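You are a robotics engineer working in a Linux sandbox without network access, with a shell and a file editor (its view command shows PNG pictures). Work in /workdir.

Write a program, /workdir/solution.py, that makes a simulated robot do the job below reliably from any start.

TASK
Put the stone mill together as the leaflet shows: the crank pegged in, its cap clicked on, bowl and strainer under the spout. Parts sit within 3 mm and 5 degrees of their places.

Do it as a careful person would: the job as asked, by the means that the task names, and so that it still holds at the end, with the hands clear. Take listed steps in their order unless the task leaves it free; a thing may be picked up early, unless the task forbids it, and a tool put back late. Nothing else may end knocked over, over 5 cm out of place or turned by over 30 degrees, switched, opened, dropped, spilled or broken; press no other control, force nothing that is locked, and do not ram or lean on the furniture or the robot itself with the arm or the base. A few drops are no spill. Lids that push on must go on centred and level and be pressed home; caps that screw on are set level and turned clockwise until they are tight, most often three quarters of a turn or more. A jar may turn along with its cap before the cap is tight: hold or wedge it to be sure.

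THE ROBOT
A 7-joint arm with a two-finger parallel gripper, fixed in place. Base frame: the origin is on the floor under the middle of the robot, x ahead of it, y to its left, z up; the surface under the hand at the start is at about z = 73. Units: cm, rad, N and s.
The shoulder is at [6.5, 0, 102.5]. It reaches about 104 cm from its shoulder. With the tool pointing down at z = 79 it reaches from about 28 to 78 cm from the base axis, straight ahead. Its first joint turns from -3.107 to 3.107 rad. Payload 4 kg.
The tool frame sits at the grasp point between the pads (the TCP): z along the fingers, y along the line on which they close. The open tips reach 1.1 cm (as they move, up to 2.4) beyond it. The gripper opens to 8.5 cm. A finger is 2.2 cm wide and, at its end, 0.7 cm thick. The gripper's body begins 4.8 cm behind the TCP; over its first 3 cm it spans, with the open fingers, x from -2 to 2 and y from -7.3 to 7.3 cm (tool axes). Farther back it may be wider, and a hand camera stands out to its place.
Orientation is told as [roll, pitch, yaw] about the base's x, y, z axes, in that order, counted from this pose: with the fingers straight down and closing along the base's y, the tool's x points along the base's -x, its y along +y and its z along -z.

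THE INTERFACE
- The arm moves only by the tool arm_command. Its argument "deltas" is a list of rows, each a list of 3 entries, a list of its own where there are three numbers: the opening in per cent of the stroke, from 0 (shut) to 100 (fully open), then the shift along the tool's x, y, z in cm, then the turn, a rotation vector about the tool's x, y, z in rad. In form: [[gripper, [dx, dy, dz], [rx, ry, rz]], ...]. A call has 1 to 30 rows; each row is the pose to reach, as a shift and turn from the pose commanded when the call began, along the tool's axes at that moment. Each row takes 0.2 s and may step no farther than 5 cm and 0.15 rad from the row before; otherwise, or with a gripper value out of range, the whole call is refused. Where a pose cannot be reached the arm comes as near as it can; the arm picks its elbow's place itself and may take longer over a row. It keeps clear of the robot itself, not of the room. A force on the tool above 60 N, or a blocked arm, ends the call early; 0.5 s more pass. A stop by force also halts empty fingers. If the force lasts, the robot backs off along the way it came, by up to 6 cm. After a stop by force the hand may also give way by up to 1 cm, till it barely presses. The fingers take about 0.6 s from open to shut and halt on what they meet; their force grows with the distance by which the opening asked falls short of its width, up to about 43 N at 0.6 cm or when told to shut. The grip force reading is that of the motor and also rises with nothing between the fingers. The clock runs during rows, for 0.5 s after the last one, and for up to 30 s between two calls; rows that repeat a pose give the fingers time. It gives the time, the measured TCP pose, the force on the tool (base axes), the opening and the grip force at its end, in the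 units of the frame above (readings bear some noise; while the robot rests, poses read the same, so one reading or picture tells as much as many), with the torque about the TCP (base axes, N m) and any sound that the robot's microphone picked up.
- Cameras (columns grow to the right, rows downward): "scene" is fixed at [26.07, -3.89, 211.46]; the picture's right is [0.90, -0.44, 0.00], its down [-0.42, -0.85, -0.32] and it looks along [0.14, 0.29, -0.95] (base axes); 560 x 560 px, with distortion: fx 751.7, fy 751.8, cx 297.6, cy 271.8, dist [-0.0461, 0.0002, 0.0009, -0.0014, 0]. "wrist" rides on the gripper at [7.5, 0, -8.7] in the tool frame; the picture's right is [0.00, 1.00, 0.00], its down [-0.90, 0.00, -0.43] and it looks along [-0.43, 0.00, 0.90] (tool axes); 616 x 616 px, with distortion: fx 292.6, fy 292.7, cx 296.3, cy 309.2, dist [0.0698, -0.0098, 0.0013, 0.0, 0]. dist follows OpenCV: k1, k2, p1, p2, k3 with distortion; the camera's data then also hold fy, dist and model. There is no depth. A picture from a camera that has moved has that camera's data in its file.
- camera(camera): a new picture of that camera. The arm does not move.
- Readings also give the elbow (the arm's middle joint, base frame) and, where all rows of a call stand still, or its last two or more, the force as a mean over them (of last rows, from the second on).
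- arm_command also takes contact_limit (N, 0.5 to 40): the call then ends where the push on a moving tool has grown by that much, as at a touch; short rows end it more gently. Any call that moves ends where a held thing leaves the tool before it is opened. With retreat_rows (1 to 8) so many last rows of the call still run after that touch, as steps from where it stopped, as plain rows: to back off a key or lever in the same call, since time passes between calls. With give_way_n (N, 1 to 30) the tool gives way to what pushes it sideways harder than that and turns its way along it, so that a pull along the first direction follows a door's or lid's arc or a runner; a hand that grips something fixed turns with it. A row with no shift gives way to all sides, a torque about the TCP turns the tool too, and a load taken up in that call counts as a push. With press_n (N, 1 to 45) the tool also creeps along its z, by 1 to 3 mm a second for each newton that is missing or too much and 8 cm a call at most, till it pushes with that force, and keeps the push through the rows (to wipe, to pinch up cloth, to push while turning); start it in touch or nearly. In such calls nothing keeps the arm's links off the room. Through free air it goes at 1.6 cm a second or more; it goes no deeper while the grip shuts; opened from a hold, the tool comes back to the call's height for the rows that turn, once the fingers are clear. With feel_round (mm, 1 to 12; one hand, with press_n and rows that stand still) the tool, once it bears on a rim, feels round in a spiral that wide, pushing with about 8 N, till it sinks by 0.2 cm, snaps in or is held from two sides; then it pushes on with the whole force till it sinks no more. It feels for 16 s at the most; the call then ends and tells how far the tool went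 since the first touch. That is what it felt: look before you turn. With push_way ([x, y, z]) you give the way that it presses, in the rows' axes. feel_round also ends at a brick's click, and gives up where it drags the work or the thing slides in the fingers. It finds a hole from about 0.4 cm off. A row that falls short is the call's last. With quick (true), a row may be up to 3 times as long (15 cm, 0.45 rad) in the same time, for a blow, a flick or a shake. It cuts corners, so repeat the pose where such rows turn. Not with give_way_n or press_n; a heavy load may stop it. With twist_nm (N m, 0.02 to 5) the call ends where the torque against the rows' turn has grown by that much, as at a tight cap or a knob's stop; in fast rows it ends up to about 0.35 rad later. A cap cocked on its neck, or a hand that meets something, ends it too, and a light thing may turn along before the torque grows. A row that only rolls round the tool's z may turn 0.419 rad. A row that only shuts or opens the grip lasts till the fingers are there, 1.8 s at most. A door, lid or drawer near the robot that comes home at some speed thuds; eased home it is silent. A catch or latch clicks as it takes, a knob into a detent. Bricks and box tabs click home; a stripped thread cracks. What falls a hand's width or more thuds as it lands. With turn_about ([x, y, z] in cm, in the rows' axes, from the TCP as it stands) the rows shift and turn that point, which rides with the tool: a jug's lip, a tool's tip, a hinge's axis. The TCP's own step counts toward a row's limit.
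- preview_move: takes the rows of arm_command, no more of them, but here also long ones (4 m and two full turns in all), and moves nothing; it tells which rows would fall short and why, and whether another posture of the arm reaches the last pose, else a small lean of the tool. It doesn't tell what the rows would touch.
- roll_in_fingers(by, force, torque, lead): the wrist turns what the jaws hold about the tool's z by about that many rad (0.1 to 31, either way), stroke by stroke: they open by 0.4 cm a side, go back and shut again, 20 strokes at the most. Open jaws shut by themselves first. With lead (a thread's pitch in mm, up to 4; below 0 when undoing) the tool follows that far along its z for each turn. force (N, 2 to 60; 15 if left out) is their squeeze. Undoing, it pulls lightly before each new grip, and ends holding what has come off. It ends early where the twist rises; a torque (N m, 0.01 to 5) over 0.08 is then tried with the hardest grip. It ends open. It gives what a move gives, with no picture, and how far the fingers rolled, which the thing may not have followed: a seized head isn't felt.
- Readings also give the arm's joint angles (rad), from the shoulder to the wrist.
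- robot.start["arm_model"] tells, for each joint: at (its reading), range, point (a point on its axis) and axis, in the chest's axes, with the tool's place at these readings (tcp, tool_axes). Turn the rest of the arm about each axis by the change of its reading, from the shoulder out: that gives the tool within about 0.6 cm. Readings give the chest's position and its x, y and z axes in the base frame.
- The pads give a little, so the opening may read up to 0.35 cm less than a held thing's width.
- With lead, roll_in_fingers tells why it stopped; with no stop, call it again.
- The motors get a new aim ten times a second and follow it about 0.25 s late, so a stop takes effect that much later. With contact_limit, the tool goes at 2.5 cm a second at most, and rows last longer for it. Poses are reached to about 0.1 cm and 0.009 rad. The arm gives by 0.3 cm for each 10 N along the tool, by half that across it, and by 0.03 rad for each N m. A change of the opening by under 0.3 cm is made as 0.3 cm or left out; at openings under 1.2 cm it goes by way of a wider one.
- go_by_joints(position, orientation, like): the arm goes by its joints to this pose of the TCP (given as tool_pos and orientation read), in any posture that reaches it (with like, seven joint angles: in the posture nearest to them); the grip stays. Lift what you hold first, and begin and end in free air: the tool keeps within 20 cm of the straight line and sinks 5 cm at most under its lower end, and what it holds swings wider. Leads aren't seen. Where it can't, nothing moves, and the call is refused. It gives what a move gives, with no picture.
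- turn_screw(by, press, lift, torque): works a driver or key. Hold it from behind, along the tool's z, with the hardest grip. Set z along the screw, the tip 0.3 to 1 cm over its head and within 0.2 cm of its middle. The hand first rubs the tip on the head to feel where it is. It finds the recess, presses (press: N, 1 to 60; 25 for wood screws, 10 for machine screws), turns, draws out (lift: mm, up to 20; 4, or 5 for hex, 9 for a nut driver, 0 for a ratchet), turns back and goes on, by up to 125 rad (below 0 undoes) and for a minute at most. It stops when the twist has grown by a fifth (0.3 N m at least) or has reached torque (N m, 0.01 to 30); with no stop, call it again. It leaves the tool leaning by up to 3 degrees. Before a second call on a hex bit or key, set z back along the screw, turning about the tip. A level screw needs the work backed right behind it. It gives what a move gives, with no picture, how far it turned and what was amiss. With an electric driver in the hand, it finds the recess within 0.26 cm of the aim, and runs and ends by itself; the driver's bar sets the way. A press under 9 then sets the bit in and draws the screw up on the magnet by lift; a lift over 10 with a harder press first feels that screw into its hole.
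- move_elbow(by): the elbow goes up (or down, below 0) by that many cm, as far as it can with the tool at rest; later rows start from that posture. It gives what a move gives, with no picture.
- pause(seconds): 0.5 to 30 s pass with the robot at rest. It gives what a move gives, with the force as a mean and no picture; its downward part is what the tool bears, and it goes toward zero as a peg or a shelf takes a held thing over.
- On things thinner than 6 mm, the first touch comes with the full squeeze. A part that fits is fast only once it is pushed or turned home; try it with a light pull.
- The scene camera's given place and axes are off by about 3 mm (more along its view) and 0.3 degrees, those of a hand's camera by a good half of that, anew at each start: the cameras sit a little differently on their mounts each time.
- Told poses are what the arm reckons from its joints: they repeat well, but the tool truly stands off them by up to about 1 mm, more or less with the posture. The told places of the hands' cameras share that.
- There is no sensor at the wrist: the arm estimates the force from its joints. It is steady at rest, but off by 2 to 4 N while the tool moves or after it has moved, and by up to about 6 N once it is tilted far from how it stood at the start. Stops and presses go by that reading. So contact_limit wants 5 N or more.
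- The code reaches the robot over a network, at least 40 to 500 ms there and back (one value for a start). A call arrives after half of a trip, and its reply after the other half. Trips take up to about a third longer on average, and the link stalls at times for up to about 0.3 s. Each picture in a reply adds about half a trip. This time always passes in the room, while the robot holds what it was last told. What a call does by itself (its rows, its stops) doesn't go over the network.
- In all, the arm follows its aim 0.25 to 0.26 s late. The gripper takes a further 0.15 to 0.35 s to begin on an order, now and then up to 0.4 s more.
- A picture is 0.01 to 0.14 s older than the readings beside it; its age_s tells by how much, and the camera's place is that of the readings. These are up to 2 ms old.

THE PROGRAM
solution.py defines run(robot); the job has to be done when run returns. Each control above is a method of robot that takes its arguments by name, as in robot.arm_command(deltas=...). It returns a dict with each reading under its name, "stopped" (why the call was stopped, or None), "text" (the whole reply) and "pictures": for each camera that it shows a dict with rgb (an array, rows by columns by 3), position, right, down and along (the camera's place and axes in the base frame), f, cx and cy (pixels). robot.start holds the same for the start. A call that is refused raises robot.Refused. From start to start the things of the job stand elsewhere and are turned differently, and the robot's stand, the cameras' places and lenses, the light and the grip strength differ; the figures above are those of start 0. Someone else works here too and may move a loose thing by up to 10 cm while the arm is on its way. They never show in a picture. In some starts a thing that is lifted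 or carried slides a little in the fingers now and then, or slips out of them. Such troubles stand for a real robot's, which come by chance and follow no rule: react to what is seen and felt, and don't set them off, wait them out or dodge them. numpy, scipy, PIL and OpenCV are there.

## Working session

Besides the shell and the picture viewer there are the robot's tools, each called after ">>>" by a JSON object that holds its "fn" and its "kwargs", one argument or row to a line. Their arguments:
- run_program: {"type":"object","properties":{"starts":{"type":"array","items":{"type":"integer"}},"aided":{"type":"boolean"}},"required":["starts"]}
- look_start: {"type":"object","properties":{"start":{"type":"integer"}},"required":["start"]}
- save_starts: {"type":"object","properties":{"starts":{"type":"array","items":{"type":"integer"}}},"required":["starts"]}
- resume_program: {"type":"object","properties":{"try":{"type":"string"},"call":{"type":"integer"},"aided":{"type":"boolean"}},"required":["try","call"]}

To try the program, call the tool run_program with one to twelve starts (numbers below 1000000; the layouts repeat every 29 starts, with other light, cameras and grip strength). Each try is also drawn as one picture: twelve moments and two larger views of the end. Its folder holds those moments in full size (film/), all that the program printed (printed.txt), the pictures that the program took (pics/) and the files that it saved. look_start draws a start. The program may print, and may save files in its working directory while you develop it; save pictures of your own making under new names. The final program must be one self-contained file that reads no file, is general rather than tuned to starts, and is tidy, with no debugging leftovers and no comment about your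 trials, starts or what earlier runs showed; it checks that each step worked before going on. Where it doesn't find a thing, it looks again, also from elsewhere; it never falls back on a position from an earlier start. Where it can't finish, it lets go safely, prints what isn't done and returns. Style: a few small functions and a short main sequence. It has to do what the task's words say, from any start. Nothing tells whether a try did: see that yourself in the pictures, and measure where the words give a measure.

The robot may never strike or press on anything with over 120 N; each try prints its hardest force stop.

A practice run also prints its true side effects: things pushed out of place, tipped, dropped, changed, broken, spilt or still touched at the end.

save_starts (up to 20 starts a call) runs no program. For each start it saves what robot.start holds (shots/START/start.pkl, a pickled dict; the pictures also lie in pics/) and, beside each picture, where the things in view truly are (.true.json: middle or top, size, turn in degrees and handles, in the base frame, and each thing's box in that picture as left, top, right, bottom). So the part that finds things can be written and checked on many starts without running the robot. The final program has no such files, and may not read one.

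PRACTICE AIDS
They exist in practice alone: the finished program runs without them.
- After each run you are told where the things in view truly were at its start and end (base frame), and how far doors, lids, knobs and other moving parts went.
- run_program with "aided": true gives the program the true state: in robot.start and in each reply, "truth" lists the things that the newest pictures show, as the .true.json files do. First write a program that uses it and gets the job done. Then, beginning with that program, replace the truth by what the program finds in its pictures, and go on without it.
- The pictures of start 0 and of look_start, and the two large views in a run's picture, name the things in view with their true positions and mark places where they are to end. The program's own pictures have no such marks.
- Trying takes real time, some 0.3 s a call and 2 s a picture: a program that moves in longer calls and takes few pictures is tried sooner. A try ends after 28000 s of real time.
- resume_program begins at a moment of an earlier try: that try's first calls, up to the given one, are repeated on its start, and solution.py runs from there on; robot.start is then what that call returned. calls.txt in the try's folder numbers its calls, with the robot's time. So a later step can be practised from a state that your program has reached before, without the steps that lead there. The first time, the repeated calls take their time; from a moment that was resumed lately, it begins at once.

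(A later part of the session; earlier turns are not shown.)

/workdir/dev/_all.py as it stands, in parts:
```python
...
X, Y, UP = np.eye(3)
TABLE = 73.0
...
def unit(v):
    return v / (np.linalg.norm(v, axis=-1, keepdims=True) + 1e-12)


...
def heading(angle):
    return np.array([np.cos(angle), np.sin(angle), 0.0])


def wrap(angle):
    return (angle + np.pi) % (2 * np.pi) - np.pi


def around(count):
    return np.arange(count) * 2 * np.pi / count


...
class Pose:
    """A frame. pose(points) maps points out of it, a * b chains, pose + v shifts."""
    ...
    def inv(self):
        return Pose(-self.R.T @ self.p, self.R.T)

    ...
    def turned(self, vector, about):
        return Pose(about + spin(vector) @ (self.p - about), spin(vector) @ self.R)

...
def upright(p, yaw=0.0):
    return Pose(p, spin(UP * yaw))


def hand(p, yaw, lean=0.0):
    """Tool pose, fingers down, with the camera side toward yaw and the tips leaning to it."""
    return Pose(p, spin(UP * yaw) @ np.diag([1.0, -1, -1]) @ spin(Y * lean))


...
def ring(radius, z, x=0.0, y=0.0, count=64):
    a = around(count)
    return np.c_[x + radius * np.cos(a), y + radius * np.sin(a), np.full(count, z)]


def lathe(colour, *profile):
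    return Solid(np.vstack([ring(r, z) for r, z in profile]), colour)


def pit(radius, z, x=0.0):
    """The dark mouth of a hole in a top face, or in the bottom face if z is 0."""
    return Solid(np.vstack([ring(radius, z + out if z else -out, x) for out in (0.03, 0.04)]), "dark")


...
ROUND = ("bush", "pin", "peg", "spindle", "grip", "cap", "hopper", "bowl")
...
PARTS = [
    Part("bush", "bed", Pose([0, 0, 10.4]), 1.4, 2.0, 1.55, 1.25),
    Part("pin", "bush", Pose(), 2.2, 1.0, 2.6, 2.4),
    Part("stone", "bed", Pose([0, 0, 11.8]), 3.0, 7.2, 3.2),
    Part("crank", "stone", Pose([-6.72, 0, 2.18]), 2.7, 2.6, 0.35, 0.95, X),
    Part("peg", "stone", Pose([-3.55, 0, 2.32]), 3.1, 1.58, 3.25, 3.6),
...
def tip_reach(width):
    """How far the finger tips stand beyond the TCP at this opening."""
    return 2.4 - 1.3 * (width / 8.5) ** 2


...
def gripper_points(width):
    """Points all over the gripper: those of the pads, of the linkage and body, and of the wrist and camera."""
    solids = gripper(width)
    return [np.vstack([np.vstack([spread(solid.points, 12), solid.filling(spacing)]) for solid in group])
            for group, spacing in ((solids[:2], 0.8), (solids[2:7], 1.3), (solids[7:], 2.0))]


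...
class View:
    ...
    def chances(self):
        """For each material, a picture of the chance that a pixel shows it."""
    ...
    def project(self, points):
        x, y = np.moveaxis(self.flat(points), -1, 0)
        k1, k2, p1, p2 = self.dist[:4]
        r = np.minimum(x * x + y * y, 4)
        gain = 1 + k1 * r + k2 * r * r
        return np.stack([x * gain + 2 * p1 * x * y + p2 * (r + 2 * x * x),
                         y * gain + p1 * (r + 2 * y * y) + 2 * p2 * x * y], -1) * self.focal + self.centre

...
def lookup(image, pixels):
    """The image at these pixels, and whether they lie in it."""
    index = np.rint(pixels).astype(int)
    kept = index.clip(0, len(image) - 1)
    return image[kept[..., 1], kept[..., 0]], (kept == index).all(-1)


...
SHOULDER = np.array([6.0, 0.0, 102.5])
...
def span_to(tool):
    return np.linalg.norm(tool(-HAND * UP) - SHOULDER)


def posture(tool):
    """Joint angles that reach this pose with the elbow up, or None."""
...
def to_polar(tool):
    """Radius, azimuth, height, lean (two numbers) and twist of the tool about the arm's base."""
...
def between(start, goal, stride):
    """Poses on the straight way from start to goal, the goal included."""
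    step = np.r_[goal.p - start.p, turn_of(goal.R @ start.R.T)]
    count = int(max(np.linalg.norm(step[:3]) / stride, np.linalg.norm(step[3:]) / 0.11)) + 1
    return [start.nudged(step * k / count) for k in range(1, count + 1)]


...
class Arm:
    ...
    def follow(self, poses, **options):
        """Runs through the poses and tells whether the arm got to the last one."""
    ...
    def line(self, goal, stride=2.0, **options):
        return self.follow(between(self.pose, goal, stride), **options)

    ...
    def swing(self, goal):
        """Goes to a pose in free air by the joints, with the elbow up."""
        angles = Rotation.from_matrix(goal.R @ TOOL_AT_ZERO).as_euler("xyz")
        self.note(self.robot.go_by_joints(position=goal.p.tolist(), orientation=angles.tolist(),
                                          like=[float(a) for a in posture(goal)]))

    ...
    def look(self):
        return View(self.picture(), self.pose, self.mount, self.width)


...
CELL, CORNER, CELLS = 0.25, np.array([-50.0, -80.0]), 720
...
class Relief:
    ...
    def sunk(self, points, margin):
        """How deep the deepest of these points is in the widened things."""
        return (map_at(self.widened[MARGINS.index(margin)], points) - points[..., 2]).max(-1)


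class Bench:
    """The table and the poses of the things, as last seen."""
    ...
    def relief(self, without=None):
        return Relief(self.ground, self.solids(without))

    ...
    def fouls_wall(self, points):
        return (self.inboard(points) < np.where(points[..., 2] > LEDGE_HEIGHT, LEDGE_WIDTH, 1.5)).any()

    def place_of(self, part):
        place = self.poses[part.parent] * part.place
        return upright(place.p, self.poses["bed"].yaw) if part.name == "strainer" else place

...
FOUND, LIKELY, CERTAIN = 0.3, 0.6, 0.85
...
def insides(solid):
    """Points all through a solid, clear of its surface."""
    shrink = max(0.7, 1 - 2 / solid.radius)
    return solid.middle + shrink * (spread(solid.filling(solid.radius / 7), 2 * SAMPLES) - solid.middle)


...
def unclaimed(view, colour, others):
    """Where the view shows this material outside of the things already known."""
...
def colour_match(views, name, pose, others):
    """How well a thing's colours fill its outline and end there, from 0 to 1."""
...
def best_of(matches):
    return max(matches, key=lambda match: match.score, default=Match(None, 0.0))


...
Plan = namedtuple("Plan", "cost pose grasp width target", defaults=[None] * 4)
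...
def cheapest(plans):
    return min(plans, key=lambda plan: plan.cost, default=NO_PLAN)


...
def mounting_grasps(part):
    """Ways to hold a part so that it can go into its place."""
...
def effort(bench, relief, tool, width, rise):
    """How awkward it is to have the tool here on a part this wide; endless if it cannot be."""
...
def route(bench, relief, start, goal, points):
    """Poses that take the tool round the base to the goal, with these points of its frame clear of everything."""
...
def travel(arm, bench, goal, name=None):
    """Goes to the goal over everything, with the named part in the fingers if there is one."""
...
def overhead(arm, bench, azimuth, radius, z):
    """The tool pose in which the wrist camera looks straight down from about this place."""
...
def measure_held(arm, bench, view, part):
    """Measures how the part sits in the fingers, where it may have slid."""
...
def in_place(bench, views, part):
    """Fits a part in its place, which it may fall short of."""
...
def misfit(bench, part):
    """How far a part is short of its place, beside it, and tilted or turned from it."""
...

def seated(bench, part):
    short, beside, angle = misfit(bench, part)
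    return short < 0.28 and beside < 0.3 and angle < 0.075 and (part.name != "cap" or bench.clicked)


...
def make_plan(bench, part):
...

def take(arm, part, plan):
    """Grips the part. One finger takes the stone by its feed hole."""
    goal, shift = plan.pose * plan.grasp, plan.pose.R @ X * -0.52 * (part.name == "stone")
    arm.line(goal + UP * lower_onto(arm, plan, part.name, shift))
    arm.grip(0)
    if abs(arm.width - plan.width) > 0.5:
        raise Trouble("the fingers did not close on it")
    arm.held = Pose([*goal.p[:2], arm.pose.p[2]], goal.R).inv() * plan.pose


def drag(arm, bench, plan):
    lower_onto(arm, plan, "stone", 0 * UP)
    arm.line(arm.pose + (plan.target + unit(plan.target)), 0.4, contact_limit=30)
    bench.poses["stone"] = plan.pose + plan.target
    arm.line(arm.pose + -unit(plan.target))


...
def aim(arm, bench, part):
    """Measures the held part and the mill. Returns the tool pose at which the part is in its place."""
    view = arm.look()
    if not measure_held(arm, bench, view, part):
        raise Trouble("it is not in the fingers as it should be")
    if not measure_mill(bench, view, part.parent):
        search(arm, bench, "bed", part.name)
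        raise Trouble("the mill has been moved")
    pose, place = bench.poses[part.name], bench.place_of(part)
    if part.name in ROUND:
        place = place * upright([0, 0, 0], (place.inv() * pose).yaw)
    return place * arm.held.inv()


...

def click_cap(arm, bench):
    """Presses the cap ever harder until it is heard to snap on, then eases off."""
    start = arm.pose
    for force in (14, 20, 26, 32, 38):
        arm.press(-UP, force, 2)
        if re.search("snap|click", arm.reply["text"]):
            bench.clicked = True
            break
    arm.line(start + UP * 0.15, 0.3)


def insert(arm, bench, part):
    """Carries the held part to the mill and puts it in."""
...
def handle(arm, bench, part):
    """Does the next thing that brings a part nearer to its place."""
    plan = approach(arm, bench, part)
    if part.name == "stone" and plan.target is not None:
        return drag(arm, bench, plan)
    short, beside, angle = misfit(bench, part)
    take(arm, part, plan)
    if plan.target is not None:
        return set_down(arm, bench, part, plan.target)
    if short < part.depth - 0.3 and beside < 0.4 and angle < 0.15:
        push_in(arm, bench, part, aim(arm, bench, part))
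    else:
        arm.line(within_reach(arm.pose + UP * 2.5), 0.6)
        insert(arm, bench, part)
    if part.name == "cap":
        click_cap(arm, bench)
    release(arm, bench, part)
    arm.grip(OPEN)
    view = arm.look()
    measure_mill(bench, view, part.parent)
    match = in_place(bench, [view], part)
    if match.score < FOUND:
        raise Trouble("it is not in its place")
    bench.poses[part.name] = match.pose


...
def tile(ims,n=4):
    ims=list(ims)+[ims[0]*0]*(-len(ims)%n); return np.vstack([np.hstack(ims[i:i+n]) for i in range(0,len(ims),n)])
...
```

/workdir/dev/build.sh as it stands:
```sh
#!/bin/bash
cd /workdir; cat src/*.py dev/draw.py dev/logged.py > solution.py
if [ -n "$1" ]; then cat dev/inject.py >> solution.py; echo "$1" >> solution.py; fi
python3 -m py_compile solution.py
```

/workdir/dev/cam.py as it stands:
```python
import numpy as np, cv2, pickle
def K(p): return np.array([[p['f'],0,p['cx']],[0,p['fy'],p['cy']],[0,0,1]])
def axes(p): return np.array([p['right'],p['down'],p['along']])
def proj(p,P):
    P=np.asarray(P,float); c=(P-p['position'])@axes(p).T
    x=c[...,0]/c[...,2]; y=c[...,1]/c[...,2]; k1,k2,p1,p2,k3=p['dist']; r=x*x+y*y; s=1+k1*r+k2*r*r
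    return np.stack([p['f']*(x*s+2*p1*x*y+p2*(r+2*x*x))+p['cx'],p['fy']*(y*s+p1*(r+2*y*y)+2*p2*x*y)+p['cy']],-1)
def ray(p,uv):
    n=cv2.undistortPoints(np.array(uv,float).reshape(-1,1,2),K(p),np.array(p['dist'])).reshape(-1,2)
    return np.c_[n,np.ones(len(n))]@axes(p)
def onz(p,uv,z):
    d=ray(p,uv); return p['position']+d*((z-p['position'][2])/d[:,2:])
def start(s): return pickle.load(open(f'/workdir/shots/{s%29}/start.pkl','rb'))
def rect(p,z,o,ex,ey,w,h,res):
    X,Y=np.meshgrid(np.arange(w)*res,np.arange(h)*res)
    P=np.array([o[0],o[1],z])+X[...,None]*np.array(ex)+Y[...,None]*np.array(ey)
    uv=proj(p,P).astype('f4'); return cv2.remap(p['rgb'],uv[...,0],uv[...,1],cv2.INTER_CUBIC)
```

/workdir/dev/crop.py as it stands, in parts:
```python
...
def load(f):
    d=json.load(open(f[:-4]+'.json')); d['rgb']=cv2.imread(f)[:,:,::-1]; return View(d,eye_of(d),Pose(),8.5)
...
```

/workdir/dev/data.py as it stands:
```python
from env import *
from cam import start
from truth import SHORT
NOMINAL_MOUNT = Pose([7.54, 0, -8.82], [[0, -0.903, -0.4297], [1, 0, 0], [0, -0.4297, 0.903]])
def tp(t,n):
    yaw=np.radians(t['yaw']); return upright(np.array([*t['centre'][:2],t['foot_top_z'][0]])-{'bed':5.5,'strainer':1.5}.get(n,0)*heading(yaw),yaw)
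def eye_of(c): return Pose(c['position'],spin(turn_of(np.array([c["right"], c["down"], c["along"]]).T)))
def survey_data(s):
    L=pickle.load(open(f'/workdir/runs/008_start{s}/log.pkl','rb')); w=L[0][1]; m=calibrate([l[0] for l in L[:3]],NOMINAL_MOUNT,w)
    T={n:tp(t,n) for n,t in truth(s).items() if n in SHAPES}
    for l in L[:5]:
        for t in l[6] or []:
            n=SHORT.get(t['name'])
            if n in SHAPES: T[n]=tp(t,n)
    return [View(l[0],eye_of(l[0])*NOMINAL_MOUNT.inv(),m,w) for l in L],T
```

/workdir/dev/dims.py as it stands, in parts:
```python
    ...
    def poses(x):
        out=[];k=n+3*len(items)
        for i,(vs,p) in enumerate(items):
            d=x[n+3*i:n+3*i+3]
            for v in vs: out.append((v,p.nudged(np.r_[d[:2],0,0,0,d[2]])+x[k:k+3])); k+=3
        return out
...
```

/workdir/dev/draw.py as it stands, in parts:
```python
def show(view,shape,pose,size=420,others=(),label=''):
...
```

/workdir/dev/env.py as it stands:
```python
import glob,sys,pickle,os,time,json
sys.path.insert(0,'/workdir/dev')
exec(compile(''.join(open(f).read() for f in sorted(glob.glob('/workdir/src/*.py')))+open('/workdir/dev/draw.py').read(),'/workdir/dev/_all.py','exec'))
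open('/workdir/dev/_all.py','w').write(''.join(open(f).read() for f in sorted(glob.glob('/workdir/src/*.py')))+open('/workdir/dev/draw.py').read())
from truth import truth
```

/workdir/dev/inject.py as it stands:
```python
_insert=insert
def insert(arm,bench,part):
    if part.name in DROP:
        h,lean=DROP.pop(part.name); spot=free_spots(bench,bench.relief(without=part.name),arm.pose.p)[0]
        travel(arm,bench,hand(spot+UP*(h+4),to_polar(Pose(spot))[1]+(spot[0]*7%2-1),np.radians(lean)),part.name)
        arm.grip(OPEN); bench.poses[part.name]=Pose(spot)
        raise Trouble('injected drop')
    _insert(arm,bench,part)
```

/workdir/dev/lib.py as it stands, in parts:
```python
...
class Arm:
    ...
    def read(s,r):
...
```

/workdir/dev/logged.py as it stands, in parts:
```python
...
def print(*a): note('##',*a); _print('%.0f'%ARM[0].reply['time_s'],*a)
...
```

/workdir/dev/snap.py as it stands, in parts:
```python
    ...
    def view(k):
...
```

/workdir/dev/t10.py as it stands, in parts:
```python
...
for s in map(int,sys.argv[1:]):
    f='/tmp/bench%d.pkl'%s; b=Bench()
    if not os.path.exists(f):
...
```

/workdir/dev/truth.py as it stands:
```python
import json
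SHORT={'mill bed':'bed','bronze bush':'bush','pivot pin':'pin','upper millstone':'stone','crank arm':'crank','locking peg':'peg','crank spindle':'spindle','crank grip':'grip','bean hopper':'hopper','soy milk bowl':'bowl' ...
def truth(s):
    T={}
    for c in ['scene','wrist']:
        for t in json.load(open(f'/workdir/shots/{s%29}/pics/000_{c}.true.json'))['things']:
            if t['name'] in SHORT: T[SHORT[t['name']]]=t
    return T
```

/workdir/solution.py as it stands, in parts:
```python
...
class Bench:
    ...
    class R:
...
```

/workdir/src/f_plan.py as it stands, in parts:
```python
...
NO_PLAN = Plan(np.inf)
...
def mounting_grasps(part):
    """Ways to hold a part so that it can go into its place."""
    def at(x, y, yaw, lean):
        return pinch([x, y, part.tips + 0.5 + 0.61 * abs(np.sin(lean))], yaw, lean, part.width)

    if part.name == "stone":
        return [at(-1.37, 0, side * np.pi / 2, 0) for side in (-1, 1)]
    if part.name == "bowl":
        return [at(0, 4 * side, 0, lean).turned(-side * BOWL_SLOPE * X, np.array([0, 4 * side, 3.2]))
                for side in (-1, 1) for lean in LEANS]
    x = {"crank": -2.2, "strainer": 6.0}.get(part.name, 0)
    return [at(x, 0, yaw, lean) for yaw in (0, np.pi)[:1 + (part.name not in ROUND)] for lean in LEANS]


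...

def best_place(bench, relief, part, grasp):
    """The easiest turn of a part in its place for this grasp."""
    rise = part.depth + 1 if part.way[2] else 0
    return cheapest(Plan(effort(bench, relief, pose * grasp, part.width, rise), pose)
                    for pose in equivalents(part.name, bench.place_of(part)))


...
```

View /workdir/pics/a.png

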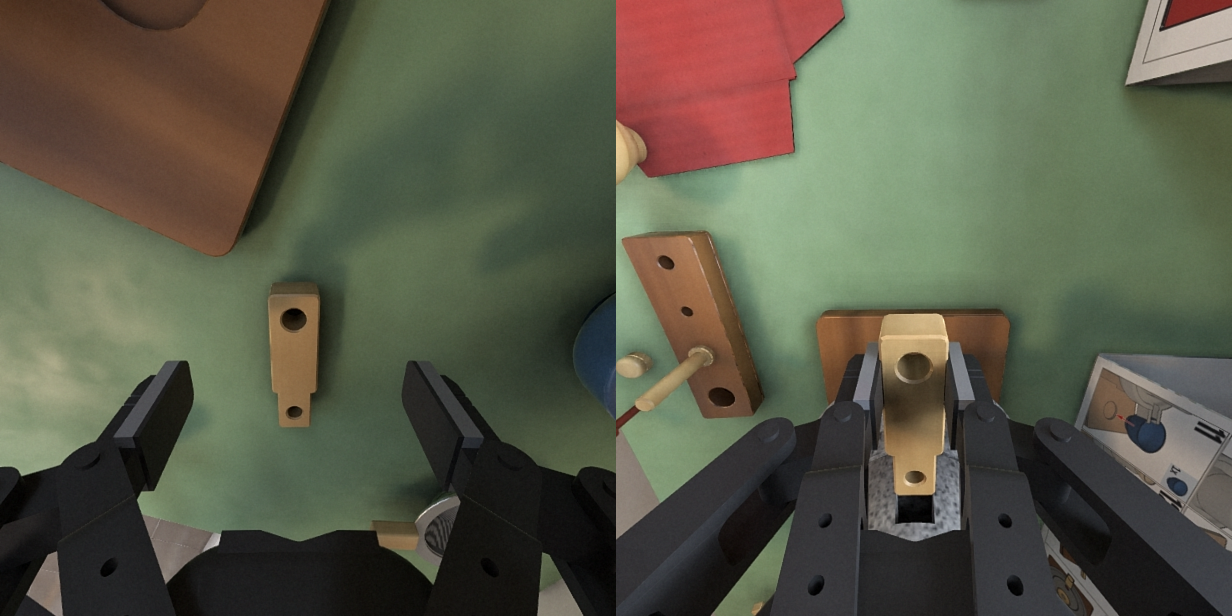

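```bash
cd /workdir && cat > dev/sub.py <<'E'
def sub(f,a,b):
    import glob
    f=glob.glob('/workdir/src/%s_*.py'%f)[0] if len(f)==1 else f
    s=open(f).read(); assert s.count(a)==1,(f,a,s.count(a)); open(f,'w').write(s.replace(a,b))
E
python3 - <<'E'
import sys; sys.path.insert(0,'dev')
from sub import sub
sub('b','''pit(1.2, 0, 2.7), pit(1.1, 0)]),''','''pit(1.2, 0, 2.7), pit(1.1, 0)],
                   [np.array([[-4.9, y, z] for y in (-1.03, 1.03) for z in (2.1, 4.15)])]),''')
sub('b','''(0.5, 4.3), (0.4, 4.4))]),''','''(0.5, 4.3), (0.4, 4.4)),
                  lathe("grey", (0.4, -0.01), (0.4, 0)), lathe("grey", (0.4, 4.4), (0.4, 4.41))]),''')
sub('e','''        for solid in shape.solids:
            inner = pose(insides(solid))''','''        for solid in (s for s in shape.solids if s.colour != "steel"):
            inner = pose(insides(solid))''')
sub('e','''        for colour in set(colours) - {None}:
            outer = (view.project(pose(points)) + 3 * normals)[colours == colour]
            beyond.extend(lookup(unclaimed(view, colour, known), outer)[0])
    shares = [np.log(np.mean(values) + 0.02) for values in within.values() if len(values) > 8]
    return float(np.clip(1.3 * np.exp(np.mean(shares)) - np.mean(beyond), 0, 1)) if shares and beyond else 0.0
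''','''        for colour in set(colours) - {None, "steel"}:
            pixels, outward = view.project(pose(points))[colours == colour], normals[colours == colour]
            within.setdefault("rim", []).extend(lookup(view.chances[colour], pixels - 2 * outward)[0])
            beyond.extend(lookup(unclaimed(view, colour, known), pixels + 3 * outward)[0])
    shares = [np.log(np.mean(values) + 0.02) for values in within.values() if len(values) > 8]
    return float(np.clip(1.3 * np.exp(np.mean(shares)) - np.mean(beyond), 0, 1)) if shares and beyond else 0.0
''')
sub('e',"support * max(colour_match(views, name, pose, others), 0.6 * (name == 'pin')))","support * colour_match(views, name, pose, others))")
sub('f','''def plan_dragging(bench, relief):
    """The open fingers hook behind the stone to draw it within reach. target is the shift."""
    stone, plans = bench.poses["stone"], []
    radius, azimuth = to_polar(stone)[:2]
    for aside in np.radians([0, 15, -15, 30, -30, 45, -45]):
        shift = -heading(azimuth + aside) * max(radius - 70.5, 2) / np.cos(aside)
        if relief.sunk(np.vstack([stone(ring(5, 0.3)) + shift * k / 4 for k in (2, 3, 4)]), 0.75) < 0:
            for lean in np.radians(range(10, 50, 5)):
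                tool = upright(stone.p, azimuth + aside) * hand([5.3, 0, 5.3], 0, lean) * Pose([1.1, 0, 2 - tip_reach(5)])
                cost = abs(aside) + sum(effort(bench, relief, tool + shift * k, 3.4, 2) for k in (0, 1))
                plans.append(Plan(cost, stone, stone.inv() * tool, 3.4, shift))
    return cheapest(plans)
''','''def overload(stone):
    """The cost of lifting the stone here. Far out, the shoulder cannot bear it."""
    return 2 * max(0, to_polar(stone)[0] - LIFTING_RADIUS)


def plan_dragging(bench, relief):
    """The open fingers hook behind the stone to draw it nearer. target is the shift."""
    stone, plans = bench.poses["stone"], []
    for aside in np.radians([0, 15, -15, 30, -30, 45, -45, 60, -60]):
        bearing, shifts = to_polar(stone)[1] + aside, []
        for length in range(2, 18):
            if relief.sunk(stone(ring(5, 0.3)) - heading(bearing) * length, 0.75) > 0:
                break
            shifts.append(-heading(bearing) * length)
        for shift in sorted(shifts, key=lambda each: overload(stone + each * 0.9))[:1]:
            for lean in np.radians(range(10, 50, 5)):
                tool = upright(stone.p, bearing) * hand([5.3, 0, 5.3], 0, lean) * Pose([1.1, 0, 2 - tip_reach(5)])
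                cost = sum(effort(bench, relief, tool + shift * k, 3.4, 2) for k in (0, 0.5, 1)) / 3
                plans.append(Plan(3 + abs(aside) + cost + overload(stone + shift), stone, stone.inv() * tool, 3.4, shift))
    return cheapest(plans)
''')
sub('f','''CLEARANCE = 2.5
''','''CLEARANCE = 2.5
LIFTING_RADIUS = 63.5
''')
sub('g','''    if plan.cost == np.inf and part.name == "stone":
        plan = plan_dragging(bench, relief)
''','''    if part.name == "stone" and overload(bench.poses["stone"]):
        plan = cheapest([plan._replace(cost=plan.cost + overload(bench.poses["stone"])), plan_dragging(bench, relief)])
''')
sub('f','def route(bench, relief, start, goal, points):','def route(bench, relief, start, goal, points, stride):')
sub('f','between(*pair, 3.0)','between(*pair, stride)')
sub('g','np.vstack(points))):','np.vstack(points), 1.2 if name == "stone" else 3.0)):')
sub('g','''    for place in places[:3]:
        arm.swing(overhead(arm, bench, *place))
        shots''','''    with suppress(arm.robot.Refused):
        arm.swing(overhead(arm, bench, *places[0]))
    for place in places[:3]:
        travel(arm, bench, overhead(arm, bench, *place))
        shots''')
sub('g','''            if part.name == name and part.parent in bench.mounted + ["bed"]:
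                match = best_of([match, in_place(bench, views, part)])''','''            if part.name == name and part.parent in bench.mounted + ["bed"]:
                match = best_of([match] + [each for each in [in_place(bench, views, part)] if each.score > LIKELY])''')
E
rm /tmp/bench*.pkl; export OMP_NUM_THREADS=1; (timeout 550 python3 dev/t10.py 29 30 31 32 33 > /tmp/a.txt 2>&1 &  timeout 550 python3 dev/t10.py 34 35 36 37 38 > /tmp/b.txt 2>&1; wait); cat /tmp/a.txt /tmp/b.txt | cut -c1-100; dev/build.sh
```

```text
29 []
29 2s bush 0.1/0 pin 0.0/0 stone 3.4/15* crank 0.3/0 peg 0.0/0 spindle 0.0/0 grip 1.0/0 cap 0.6/0 ho
30 ['hopper 0.88 tilt 25 err 1.76']
30 2s bush 0.1/0 pin 0.5/0 stone 5.3/20* crank 0.4/0 peg 0.4/0 spindle 0.5/10 grip 1.5/10 cap 1.1/10
31 []
31 1s bush 0.0/0 pin 0.0/0 stone 3.3/10* crank 0.5/0 peg 0.0/0 spindle 0.0/0 grip 0.1/0 cap 0.6/0 ho
32 []
32 2s bush 0.5/10 pin 0.0/0 stone 3.5/15* crank 0.3/0 peg 0.3/0 spindle 0.5/0 grip 1.5/10 cap 1.1/10
33 []
33 2s bush 0.0/0 pin 0.0/0 stone 10.7/15* crank 0.7/0 peg 0.0/0 spindle 0.0/0 grip 1.0/0 cap 0.6/0 h
34 []
34 1s bush 0.3/0 pin 0.4/0 stone NONE crank 2.1/20 peg 0.8/10 spindle 1.9/20 grip 2.8/20 cap 2.1/20 
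35 []
35 2s bush 0.0/0 pin 0.0/0 stone 3.3/10* crank 2.4/20 peg 0.0/0 spindle 0.0/0 grip 0.5/0 cap 0.6/0 h
36 ['bush 0.65 tilt 0 err 0.13']
36 2s bush 0.0/0 pin 0.0/0 stone 3.3/10* crank 0.4/0 peg 0.0/0 spindle 0.0/0 grip 0.5/0 cap 0.8/0 ho
37 []
37 2s bush 0.0/0 pin 0.0/0 stone 2.5/0 crank 0.1/0 peg 0.0/0 spindle 0.0/0 grip 1.1/0 cap 0.6/0 hopp
38 ['pin 0.64 tilt 0 err 0.11']
38 2s bush 0.0/0 pin 0.0/0 stone 14.7/25* crank 0.4/0 peg 0.3/0 spindle 0.5/10 grip 1.6/10 cap 1.0/1
```

```bash
cd /workdir && cat > dev/t11.py <<'E'
from data import *
ims=[]
for s in (33,34,38,30):
    b=Bench(); b.__dict__=pickle.load(open('/tmp/bench%d.pkl'%s,'rb'))
    for part in PARTS[:2]: b.poses[part.name]=b.place_of(part)
    part=PARTS[2]; rel=b.relief(without='stone'); o=[]; tr=[b.poses['stone'].p]
    for k in range(4):
        try: p=make_plan(b,part)
        except Trouble: o.append('NONE'); break
        o.append('r %.1f cost %.1f %s'%(to_polar(b.poses['stone'])[0],p.cost,p.target))
        if p.target is None: break
        b.poses['stone']=b.poses['stone']+p.target; tr.append(b.poses['stone'].p)
    print(s,o,'bed r',to_polar(b.poses['bed'])[0])
    for g in mounting_grasps(part):
        t=b.place_of(part)*g; pads,links,rest=map(t,gripper_points(8.5)); print('   ',span_to(t+UP*4),posture(t+UP*4) and posture(t)[6],rel.sunk(links,.25),rel.sunk(rest,.75),b.fouls_wall(rest))
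    im=cv2.applyColorMap(((rel.heights-TABLE)*12).clip(0,255).astype('u1'),cv2.COLORMAP_JET)
    c=lambda p: tuple(((np.array(p[:2])-CORNER)/CELL).astype(int)[::-1].tolist())
    for p in tr: cv2.circle(im,c(p),20,(255,255,255))
    for r in (63.5,68): cv2.circle(im,c(SHOULDER),int(r*4),(0,255,255))
    x,y=c(b.poses['bed'].p); ims.append(cv2.getRectSubPix(im,(400,400),(x,y))[::-1,::-1])
cv2.imwrite('pics/a.png',tile(ims,4))
E
python3 dev/t11.py
```

```text
33 ['r 73.2 cost 10.7 [-17.     0.26  -0.  ]', 'r 66.4 cost 3.4 [-1.24 -3.8  -0.  ]', 'r 62.4 cost 0.3 None'] bed r 61.59688075844692
    65.31338041860114 None -5.466396507291137 -10.15556719276347 False
    65.31338041860114 -0.012253409748181406 -5.466396507291137 -10.15556719276347 False
34 ['NONE'] bed r 68.645268260041
    73.28246860154469 None -5.466505339291771 -10.156902629429624 False
    73.28246860154469 None -5.466505339291771 -10.156902629429624 False
38 ['r 75.5 cost 14.7 [ 1.25 -7.9  -0.  ]', 'NONE'] bed r 65.9426619742688
    69.56172105260214 None -5.4668546914721645 -10.15800056666103 False
    69.56172105260214 -0.12563804910574453 -5.4668546914721645 -10.15800056666103 False
30 ['r 74.7 cost 5.3 [-15.52  -6.94  -0.  ]', 'r 63.8 cost 1.2 None'] bed r 65.60595874197027
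    69.41911143602789 None -5.4663347717754505 -10.159253878044794 False
    69.41911143602789 -0.2831750215930775 -5.4663347717754505 -10.159253878044794 False
```

View /workdir/pics/a.png

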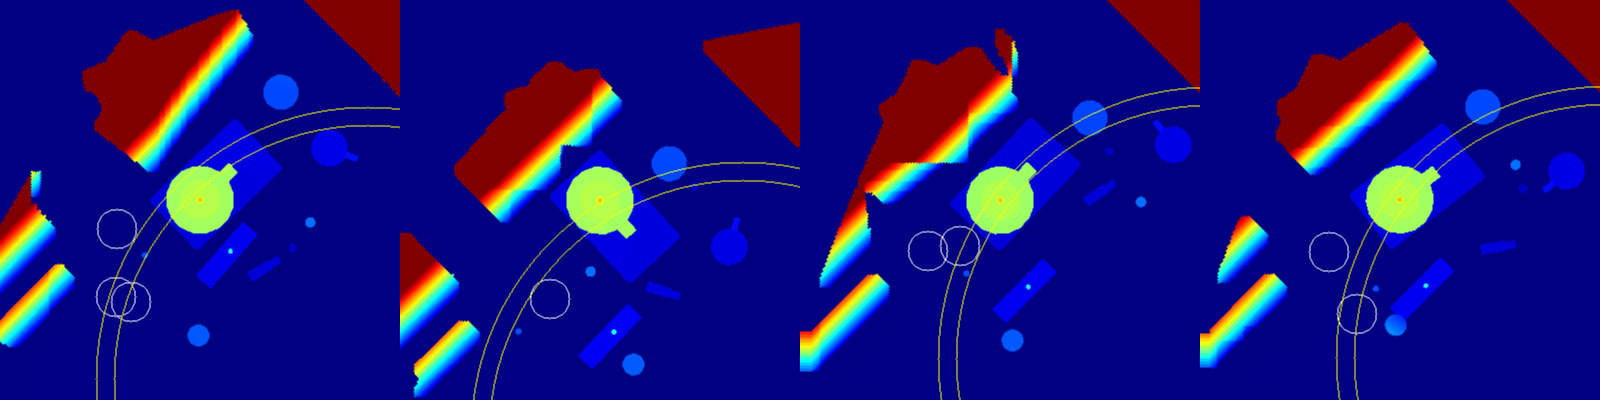

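```bash
cd /workdir && python3 - <<'E'
import sys; sys.path.insert(0,'dev')
from sub import sub
s=open('src/f_plan.py').read()
a=s.index('def overload('); b=s.index('def route(')
s=s[:a]+'''def slides(relief, start):
    """The straight shifts toward the robot along which the stone meets nothing."""
    shifts = []
    for bearing in to_polar(start)[1] + np.radians(range(-75, 76, 15)):
        track = -heading(bearing) * np.arange(1.5, 17, 1.5)[:, None]
        clear = relief.sunk(start.p + ring(5, 0.05)[None] + track[:, None], 0.75) < 0
        shifts += list(track[np.logical_and.accumulate(clear)])
    return shifts


def plan_dragging(bench, relief, part):
    """The open fingers hook behind the stone to draw it nearer, in two moves if need be. target is the shift."""
    def outlook(pose):
        lifting = min(effort(bench, relief, pose * grasp, part.width, 1) + overload(pose * grasp)
                      for grasp in mounting_grasps(part))
        return min([lifting] + [DRAGGING + 1 + overload(pose + 0.8 * shift) for shift in slides(relief, pose)])

    stone, best = bench.poses["stone"], NO_PLAN
    for cost, shift in sorted(((outlook(stone + shift) + 0.05 * np.linalg.norm(shift), shift)
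                               for shift in slides(relief, stone)), key=lambda pair: pair[0]):
        for lean in np.radians(range(0, 50, 5)) if DRAGGING + cost < best.cost else ():
            behind = upright(stone.p, np.arctan2(-shift[1], -shift[0]))
            tool = behind * hand([5.3, 0, 5.3], 0, lean) * Pose([1.1, 0, 2 - tip_reach(5)])
            hooking = np.mean([effort(bench, relief, tool + shift * k, 3.4, 2) for k in (0, 0.5, 1)])
            best = cheapest([best, Plan(DRAGGING + cost + hooking, stone, stone.inv() * tool, 3.4, shift)])
    return best


'''+s[b:]
open('src/f_plan.py','w').write(s)
sub('f','LIFTING_RADIUS = 63.5\n','DRAGGING = 2.0\n')
sub('f','''def best_place(bench, relief, part, grasp):
    """The easiest turn of a part in its place for this grasp."""
    rise = part.depth + 1 if part.way[2] else 0
''','''def overload(tool):
    """The cost of holding the stone with the tool here. Far out, the shoulder cannot bear it."""
    return 0.4 * max(0, to_polar(tool)[0] - 64) ** 2


def best_stone_place(bench, relief, part, grasp):
    """The stone may go on turned, to spare the shoulder, if it can then be turned home."""
    plans = []
    for sense in (1, -1):
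        for angle in around(24)[:13]:
            pose = bench.place_of(part) * upright([0, 0, 0], sense * angle)
            if effort(bench, relief, pose * grasp, part.width, 0) == np.inf:
                break
            cost = effort(bench, relief, pose * grasp, part.width, part.depth + 1) + overload(pose * grasp)
            plans.append(Plan(cost + angle, pose))
    return cheapest(plans)


def best_place(bench, relief, part, grasp):
    """The easiest turn of a part in its place for this grasp."""
    if part.name == "stone":
        return best_stone_place(bench, relief, part, grasp)
    rise = part.depth + 1 if part.way[2] else 0
''')
sub('g','''    if part.name == "stone" and overload(bench.poses["stone"]):
        plan = cheapest([plan._replace(cost=plan.cost + overload(bench.poses["stone"])), plan_dragging(bench, relief)])
''','''    if part.name == "stone" and not entered(bench, part):
        lifting = overload(plan.pose * plan.grasp) + 1 if plan.pose else np.inf
        if lifting > DRAGGING + 1:
            plan = cheapest([plan._replace(cost=lifting), plan_dragging(bench, relief, part)])
''')
sub('g','''def seated(bench, part):''','''def entered(bench, part):
    short, beside, _ = misfit(bench, part)
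    return short < part.depth - 0.3 and beside < 0.4 and bench.poses[part.name].R[2, 2] ** 2 > 0.98


def seated(bench, part):''')
sub('g','''    short, beside, angle = misfit(bench, part)
    take(arm, part, plan)''','''    take(arm, part, plan)''')
sub('g','''    if short < part.depth - 0.3 and beside < 0.4 and angle < 0.15:
''','''    if entered(bench, part):
''')
sub('g','''    if part.name == "cap":
        click_cap(arm, bench)
''','''    if part.name == "stone":
        turn_home(arm, bench, part)
    if part.name == "cap":
        click_cap(arm, bench)
''')
sub('g','''    if part.name in ROUND:
        place = place * upright''','''    if part.name in ROUND + ("stone",):
        place = place * upright''')
sub('g','''def click_cap(''','''def turn_home(arm, bench, part):
    """Turns the held stone on its pin till its socket faces away from the spout."""
    for _ in range(3):
        pose = bench.poses["stone"]
        angle = wrap(bench.poses["bed"].yaw - pose.yaw)
        if abs(angle) < 0.01:
            return
        if abs(to_polar(arm.pose)[5] + angle) > np.pi:
            angle -= 2 * np.pi * np.sign(angle)
        arm.follow([arm.pose.turned(UP * turn, pose.p) for turn in np.linspace(0, angle, int(abs(angle) / 0.07) + 3)])
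        measure_held(arm, bench, arm.look(), part)


def click_cap(''')
sub('g','arm.line(arm.pose + (plan.target + unit(plan.target)), 0.4','arm.line(arm.pose + (plan.target + 1.4 * unit(plan.target)), 0.4')
E
cat > dev/t11.py <<'E'
from data import *
for s in range(29,39):
    b=Bench(); b.__dict__=pickle.load(open('/tmp/bench%d.pkl'%s,'rb')); t0=time.time()
    for part in PARTS[:2]: b.poses[part.name]=b.place_of(part)
    part=PARTS[2]; rel=b.relief(without='stone'); o=[]
    for k in range(5):
        try: p=make_plan(b,part)
        except Trouble: o.append('NONE'); break
        o.append('r %.1f cost %.1f %s'%(to_polar(b.poses['stone'])[0],p.cost,p.target))
        if p.target is None:
            q=best_place(b,rel,part,p.grasp); o.append('place turn %.0f r %.1f'%(np.degrees(wrap(q.pose.yaw-b.poses['bed'].yaw)),to_polar(q.pose*p.grasp)[0])); break
        b.poses['stone']=b.poses['stone']+p.target
    print(s,o,'%.0fs'%(time.time()-t0))
E
OMP_NUM_THREADS=1 python3 dev/t11.py
```

```text
29 ['r 71.3 cost 2.9 [-6.01 -6.7  -0.  ]', 'r 62.6 cost 0.8 None', 'place turn 0 r 59.5'] 1s
30 ['r 74.7 cost 3.4 [-3.21 -8.41 -0.  ]', 'r 65.7 cost 1.8 None', 'place turn 30 r 65.2'] 0s
31 ['r 68.9 cost 11.1 None', 'place turn 0 r 63.3'] 0s
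32 ['r 72.1 cost 3.3 [-4.26 -7.93 -0.  ]', 'r 63.1 cost 2.2 None', 'place turn 30 r 65.3'] 1s
33 ['r 73.2 cost 7.4 [-0.09 -6.   -0.  ]', 'r 68.1 cost 4.2 None', 'place turn 0 r 61.6'] 1s
34 ['r 59.0 cost 7.5 None', 'place turn 150 r 67.3'] 0s
35 ['r 65.7 cost 0.0 None', 'place turn 0 r 62.0'] 0s
36 ['r 69.1 cost 2.6 [-2.24 -3.9  -0.  ]', 'r 64.6 cost 0.0 None', 'place turn 0 r 62.6'] 1s
37 ['r 51.6 cost 2.5 None', 'place turn 0 r 46.8'] 0s
38 ['NONE'] 0s
```

```bash
cd /workdir && python3 - <<'E'
import sys; sys.path.insert(0,'dev')
from sub import sub
sub('f','relief.sunk(start.p + ring(5, 0.05)[None] + track[:, None], 0.75)','relief.sunk(ring(5, TABLE + 0.05, *start.p[:2]) + track[:, None], 0.75)')
sub('f','Plan(cost + angle, pose)','Plan(cost + angle + (angle > 0), pose)')
E
OMP_NUM_THREADS=1 python3 dev/t11.py; dev/build.sh
```

```text
29 ['r 71.3 cost 2.9 [-6.01 -6.7  -0.  ]', 'r 62.6 cost 0.8 None', 'place turn 0 r 59.5'] 1s
30 ['r 74.7 cost 3.4 [-3.21 -8.41 -0.  ]', 'r 65.7 cost 2.1 None', 'place turn 0 r 65.9'] 1s
31 ['r 68.9 cost 2.6 [-5.86 -1.3  -0.  ]', 'r 62.9 cost 0.0 None', 'place turn 0 r 63.3'] 1s
32 ['r 72.1 cost 3.3 [-4.26 -7.93 -0.  ]', 'r 63.1 cost 2.5 None', 'place turn 0 r 66.0'] 0s
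33 ['r 73.2 cost 7.4 [-0.09 -6.   -0.  ]', 'r 68.1 cost 4.2 None', 'place turn 0 r 61.6'] 1s
34 ['r 59.0 cost 8.5 None', 'place turn 150 r 67.3'] 0s
35 ['r 65.7 cost 0.0 None', 'place turn 0 r 62.0'] 0s
36 ['r 69.1 cost 2.6 [-2.24 -3.9  -0.  ]', 'r 64.6 cost 0.0 None', 'place turn 0 r 62.6'] 1s
37 ['r 51.6 cost 2.5 None', 'place turn 0 r 46.8'] 0s
38 ['r 75.5 cost 16.6 [ 0.94 -5.93 -0.  ]', 'r 70.4 cost 13.3 [ 0.55 -1.4  -0.  ]', 'r 69.4 cost 9.9 None', 'place turn 0 r 66.1'] 1s
```

>>> {"fn": "run_program", "kwargs": {
  "starts": [31,34,38],
  "aided": true
}}

```text
start 31: the program ran to its end; ended at 1067 s after 503 calls; force stops 0; side effects: none; picture: runs/017_start31/film.png
truly, at the start (base frame, cm): mill bed middle [68.9, -13.6, 78.9], turned -91.0 degrees; bronze bush middle [53.1, -13.1, 74.1], turned 74.0 degrees; pivot pin middle [44.6, 19.9, 75.6], turned -92.0 degrees; upper millstone middle [73.3, 15.1, 75.7], turned -82.0 degrees; crank arm middle [45.7, -4.4, 74.0], turned 71.0 degrees; locking peg middle [51.3, 2.2, 75.1], turned -27.0 degrees; crank spindle middle [44.3, 11.5, 77.7], turned -92.0 degrees; crank grip middle [55.7, 12.3, 75.5], turned -118.0 degrees; bean hopper middle [45.8, 27.5, 75.6], turned -145.0 degrees; soy milk bowl middle [71.5, -39.5, 75.1], turned -68.0 degrees; strainer middle [48.4, -33.5, 74.4], turned 85.0 degrees; spindle cap middle [59.7, -34.6, 73.7], turned -134.0 degrees; peg block middle [44.3, 12.9, 74.2], turned -92.0 degrees
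truly, at the end (base frame, cm): mill bed middle [68.9, -13.6, 78.9], turned -91.0 degrees; upper millstone middle [68.9, -8.3, 87.5], turned -91.0 degrees; crank arm middle [69.0, -1.5, 87.9], turned -91.0 degrees; locking peg middle [68.9, -4.7, 89.4], turned -32.0 degrees; bean hopper middle [69.5, -10.6, 91.8], turned 158.0 degrees; soy milk bowl middle [68.8, -22.4, 76.8], turned 30.0 degrees; strainer middle [58.0, 12.2, 74.4], turned 22.0 degrees; peg block middle [44.3, 12.8, 74.2], turned -92.0 degrees; red cake box lid flap middle [48.3, 26.6, 73.1], turned to -0.0 degrees (shut 90.0, open 0.0); red cake box left lid wing middle [57.9, 35.5, 73.1], turned to 0.0 degrees (shut 90.0, open 0.0); red cake box lid middle [48.8, 36.2, 73.1], turned to -0.0 degrees (shut 90.0, open 0.0); yellow mooncake middle [75.3, 38.3, 74.9], turned -39.0 degrees; red cake box right lid wing middle [39.7, 36.4, 73.2], turned to 0.0 degrees (shut 90.0, open 0.0); mill leaflet middle [94.2, -0.6, 86.3], turned -93.0 degrees; red cake box left back ear middle [59.4, 45.9, 73.1], turned to 0.0 degrees (shut 90.0, open 0.0); pink mooncake middle [75.3, 46.1, 74.9], turned -56.0 degrees
truly, parts that move: red cake box lid flap turns from 90 (shut) to 0 (open) degrees: -0 at the start, -0 to -0 on the way, -0 at the end; red cake box right lid wing turns from 90 (shut) to 0 (open) degrees: 0 at the start, 0 to 0 on the way, 0 at the end; red cake box lid turns from 90 (shut) to 0 (open) degrees: -0 at the start, -0 to -0 on the way, -0 at the end; red cake box left lid wing turns from 90 (shut) to 0 (open) degrees: 0 at the start, 0 to 0 on the way, 0 at the end; red cake box left back ear turns from 90 (shut) to 0 (open) degrees: 0 at the start, 0 to 0 on the way, 0 at the end
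463 strainer: it slipped out of the fingers
586 strainer: the mill has been moved
678 strainer: the mill has been moved
723 strainer: it slipped out of the fingers
798 strainer: the mill has been moved
845 strainer: it slipped out of the fingers
878 strainer: it slipped out of the fingers
953 strainer: the mill has been moved
1046 strainer: the mill has been moved
1067 Stopped, as the strainer could not be put in its place. Not done: strainer.

start 34: the program ran to its end; ended at 790 s after 367 calls; force stops 0; side effects: none; picture: runs/017_start34/film.png
truly, at the start (base frame, cm): mill bed middle [60.4, 32.1, 78.9], turned -137.0 degrees; bronze bush middle [31.8, 40.2, 74.1], turned 12.0 degrees; pivot pin middle [25.4, 38.1, 75.6], turned -44.0 degrees; upper millstone middle [39.7, 48.3, 75.7], turned -85.0 degrees; crank arm middle [41.7, 19.9, 74.0], turned -108.0 degrees; locking peg middle [31.7, 56.1, 75.1], turned 167.0 degrees; crank spindle middle [31.5, 32.3, 77.7], turned -44.0 degrees; crank grip middle [46.6, 38.0, 75.5], turned -153.0 degrees; bean hopper middle [23.4, 27.4, 75.3], turned 26.0 degrees; soy milk bowl middle [73.7, 18.5, 75.1], turned 125.0 degrees; strainer middle [54.3, 3.0, 74.4], turned -15.0 degrees; spindle cap middle [67.8, 12.3, 73.7], turned 42.0 degrees; red cake box right lid wing middle [11.0, 47.3, 73.1], turned to 0.0 degrees (shut 90.0, open 0.0); red cake box right back ear middle [2.9, 54.0, 73.1], turned to 0.0 degrees (shut 90.0, open 0.0); red cake box lid flap middle [24.0, 47.1, 73.1], turned to 0.0 degrees (shut 90.0, open 0.0); red cake box lid middle [17.2, 53.9, 73.1], turned to 0.0 degrees (shut 90.0, open 0.0)
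truly, at the end (base frame, cm): mill bed middle [60.4, 32.1, 78.9], turned -137.0 degrees; upper millstone middle [64.3, 35.8, 87.5], turned -137.0 degrees; crank arm middle [41.0, 49.0, 74.0], turned -135.0 degrees; locking peg middle [31.7, 56.1, 75.1], turned 167.0 degrees; crank spindle middle [31.5, 32.3, 77.7], turned -44.0 degrees; crank grip middle [46.6, 38.0, 75.5], turned -153.0 degrees; bean hopper middle [23.4, 27.4, 75.3], turned 26.0 degrees; soy milk bowl middle [73.7, 18.5, 75.1], turned 125.0 degrees; strainer middle [54.3, 3.0, 74.4], turned -15.0 degrees; spindle cap middle [67.8, 12.3, 73.7], turned 42.0 degrees; red cake box lid flap middle [24.0, 47.1, 73.1], turned to 0.0 degrees (shut 90.0, open 0.0); peg block middle [30.5, 33.2, 74.2], turned -44.0 degrees; red cake box left lid wing middle [23.8, 60.1, 73.1], turned to 0.0 degrees (shut 90.0, open 0.0); yellow mooncake middle [29.7, 69.7, 74.9], turned 6.0 degrees; red cake box lid middle [17.2, 53.9, 73.1], turned to 0.0 degrees (shut 90.0, open 0.0); red cake box left back ear middle [17.2, 68.2, 73.1], turned to 0.0 degrees (shut 90.0, open 0.0)
truly, parts that move: red cake box right lid wing turns from 90 (shut) to 0 (open) degrees: 0 at the start, 0 to 0 on the way, 0 at the end; red cake box right back ear turns from 90 (shut) to 0 (open) degrees: 0 at the start, 0 to 0 on the way, 0 at the end; red cake box lid flap turns from 90 (shut) to 0 (open) degrees: 0 at the start, 0 to 0 on the way, 0 at the end; red cake box lid turns from 90 (shut) to 0 (open) degrees: 0 at the start, 0 to 0 on the way, 0 at the end; red cake box left lid wing turns from 90 (shut) to 0 (open) degrees: 0 at the start, 0 to 0 on the way, 0 at the end; red cake box left back ear turns from 90 (shut) to 0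 (open) degrees: 0 at the start, 0 to 0 on the way, 0 at the end
196 crank: the mill has been moved
260 crank: the mill has been moved
324 crank: the mill has been moved
386 crank: the mill has been moved
449 crank: the mill has been moved
512 crank: the mill has been moved
578 crank: the mill has been moved
642 crank: the mill has been moved
706 crank: the mill has been moved
771 crank: the mill has been moved
790 Stopped, as the crank could not be put in its place. Not done: crank, peg, spindle, grip, cap, hopper, bowl, strainer.

start 38: the program ran to its end; ended at 776 s after 347 calls; force stops 0; side effects: none; picture: runs/017_start38/film.png
truly, at the start (base frame, cm): mill bed middle [49.8, 48.8, 78.9], turned -43.0 degrees; bronze bush middle [29.6, 34.1, 74.1], turned 48.0 degrees; pivot pin middle [18.2, 51.5, 75.6], turned -45.0 degrees; upper millstone middle [33.1, 70.6, 75.7], turned 3.0 degrees; crank arm middle [47.8, 27.5, 74.0], turned -57.0 degrees; locking peg middle [27.5, 61.0, 75.1], turned -85.0 degrees; crank spindle middle [24.2, 45.5, 77.7], turned -45.0 degrees; crank grip middle [45.4, 17.3, 75.5], turned -169.0 degrees; bean hopper middle [10.7, 49.5, 75.3], turned -145.0 degrees; soy milk bowl middle [66.4, 30.1, 75.1], turned -163.0 degrees; strainer middle [60.9, 10.1, 74.4], turned 38.0 degrees; spindle cap middle [58.0, 25.3, 73.7], turned -161.0 degrees; peg block middle [23.2, 46.5, 74.2], turned -45.0 degrees; red cake box right lid wing middle [3.9, 61.4, 73.1], turned to 0.0 degrees (shut 90.0, open 0.0)
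truly, at the end (base frame, cm): mill bed middle [49.8, 48.8, 78.9], turned -43.0 degrees; upper millstone middle [45.6, 52.6, 87.5], turned -37.0 degrees; crank arm middle [40.1, 56.6, 87.9], turned -34.0 degrees; locking peg middle [42.7, 54.8, 89.5], turned -93.0 degrees; crank spindle middle [37.5, 58.3, 91.1], turned -14.0 degrees; crank grip middle [38.2, 65.9, 74.3], turned 23.0 degrees; bean hopper middle [10.7, 49.5, 75.3], turned -145.0 degrees; strainer middle [60.9, 10.1, 74.4], turned 38.0 degrees; spindle cap middle [58.0, 25.3, 73.7], turned -161.0 degrees; red cake box lid flap middle [16.9, 61.2, 73.1], turned to 0.0 degrees (shut 90.0, open 0.0); peg block middle [23.2, 46.5, 74.2], turned -45.0 degrees; red cake box left lid wing middle [16.8, 74.3, 73.1], turned to 0.0 degrees (shut 90.0, open 0.0); red cake box lid middle [10.1, 68.1, 73.1], turned to 0.0 degrees (shut 90.0, open 0.0); red cake box right lid wing middle [3.9, 61.4, 73.1], turned to 0.0 degrees (shut 90.0, open 0.0); yellow mooncake middle [22.6, 83.9, 74.9], turned 6.0 degrees; red cake box back wall middle [3.0, 75.2, 73.1], turned to -0.0 degrees (shut 90.0, open 0.0)
truly, parts that move: red cake box right lid wing turns from 90 (shut) to 0 (open) degrees: 0 at the start, 0 to 0 on the way, 0 at the end; red cake box lid flap turns from 90 (shut) to 0 (open) degrees: 0 at the start, 0 to 0 on the way, 0 at the end; red cake box lid turns from 90 (shut) to 0 (open) degrees: 0 at the start, 0 to 0 on the way, 0 at the end; red cake box left lid wing turns from 90 (shut) to 0 (open) degrees: 0 at the start, 0 to 0 on the way, 0 at the end; red cake box back wall turns from 90 (shut) to 0 (open) degrees: -0 at the start, -0 to -0 on the way, -0 at the end
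47 bush: it is not where it was
144 stone: the fingers cannot get at it
321 crank: it does not go in
663 grip: it is not in its place
678 grip: the fingers cannot get at it
692 grip: the fingers cannot get at it
707 grip: the fingers cannot get at it
722 grip: the fingers cannot get at it
739 grip: the fingers cannot get at it
754 grip: the fingers cannot get at it
770 grip: the fingers cannot get at it
776 Stopped, as the grip could not be put in its place. Not done: grip, cap, hopper, bowl, strainer.
```

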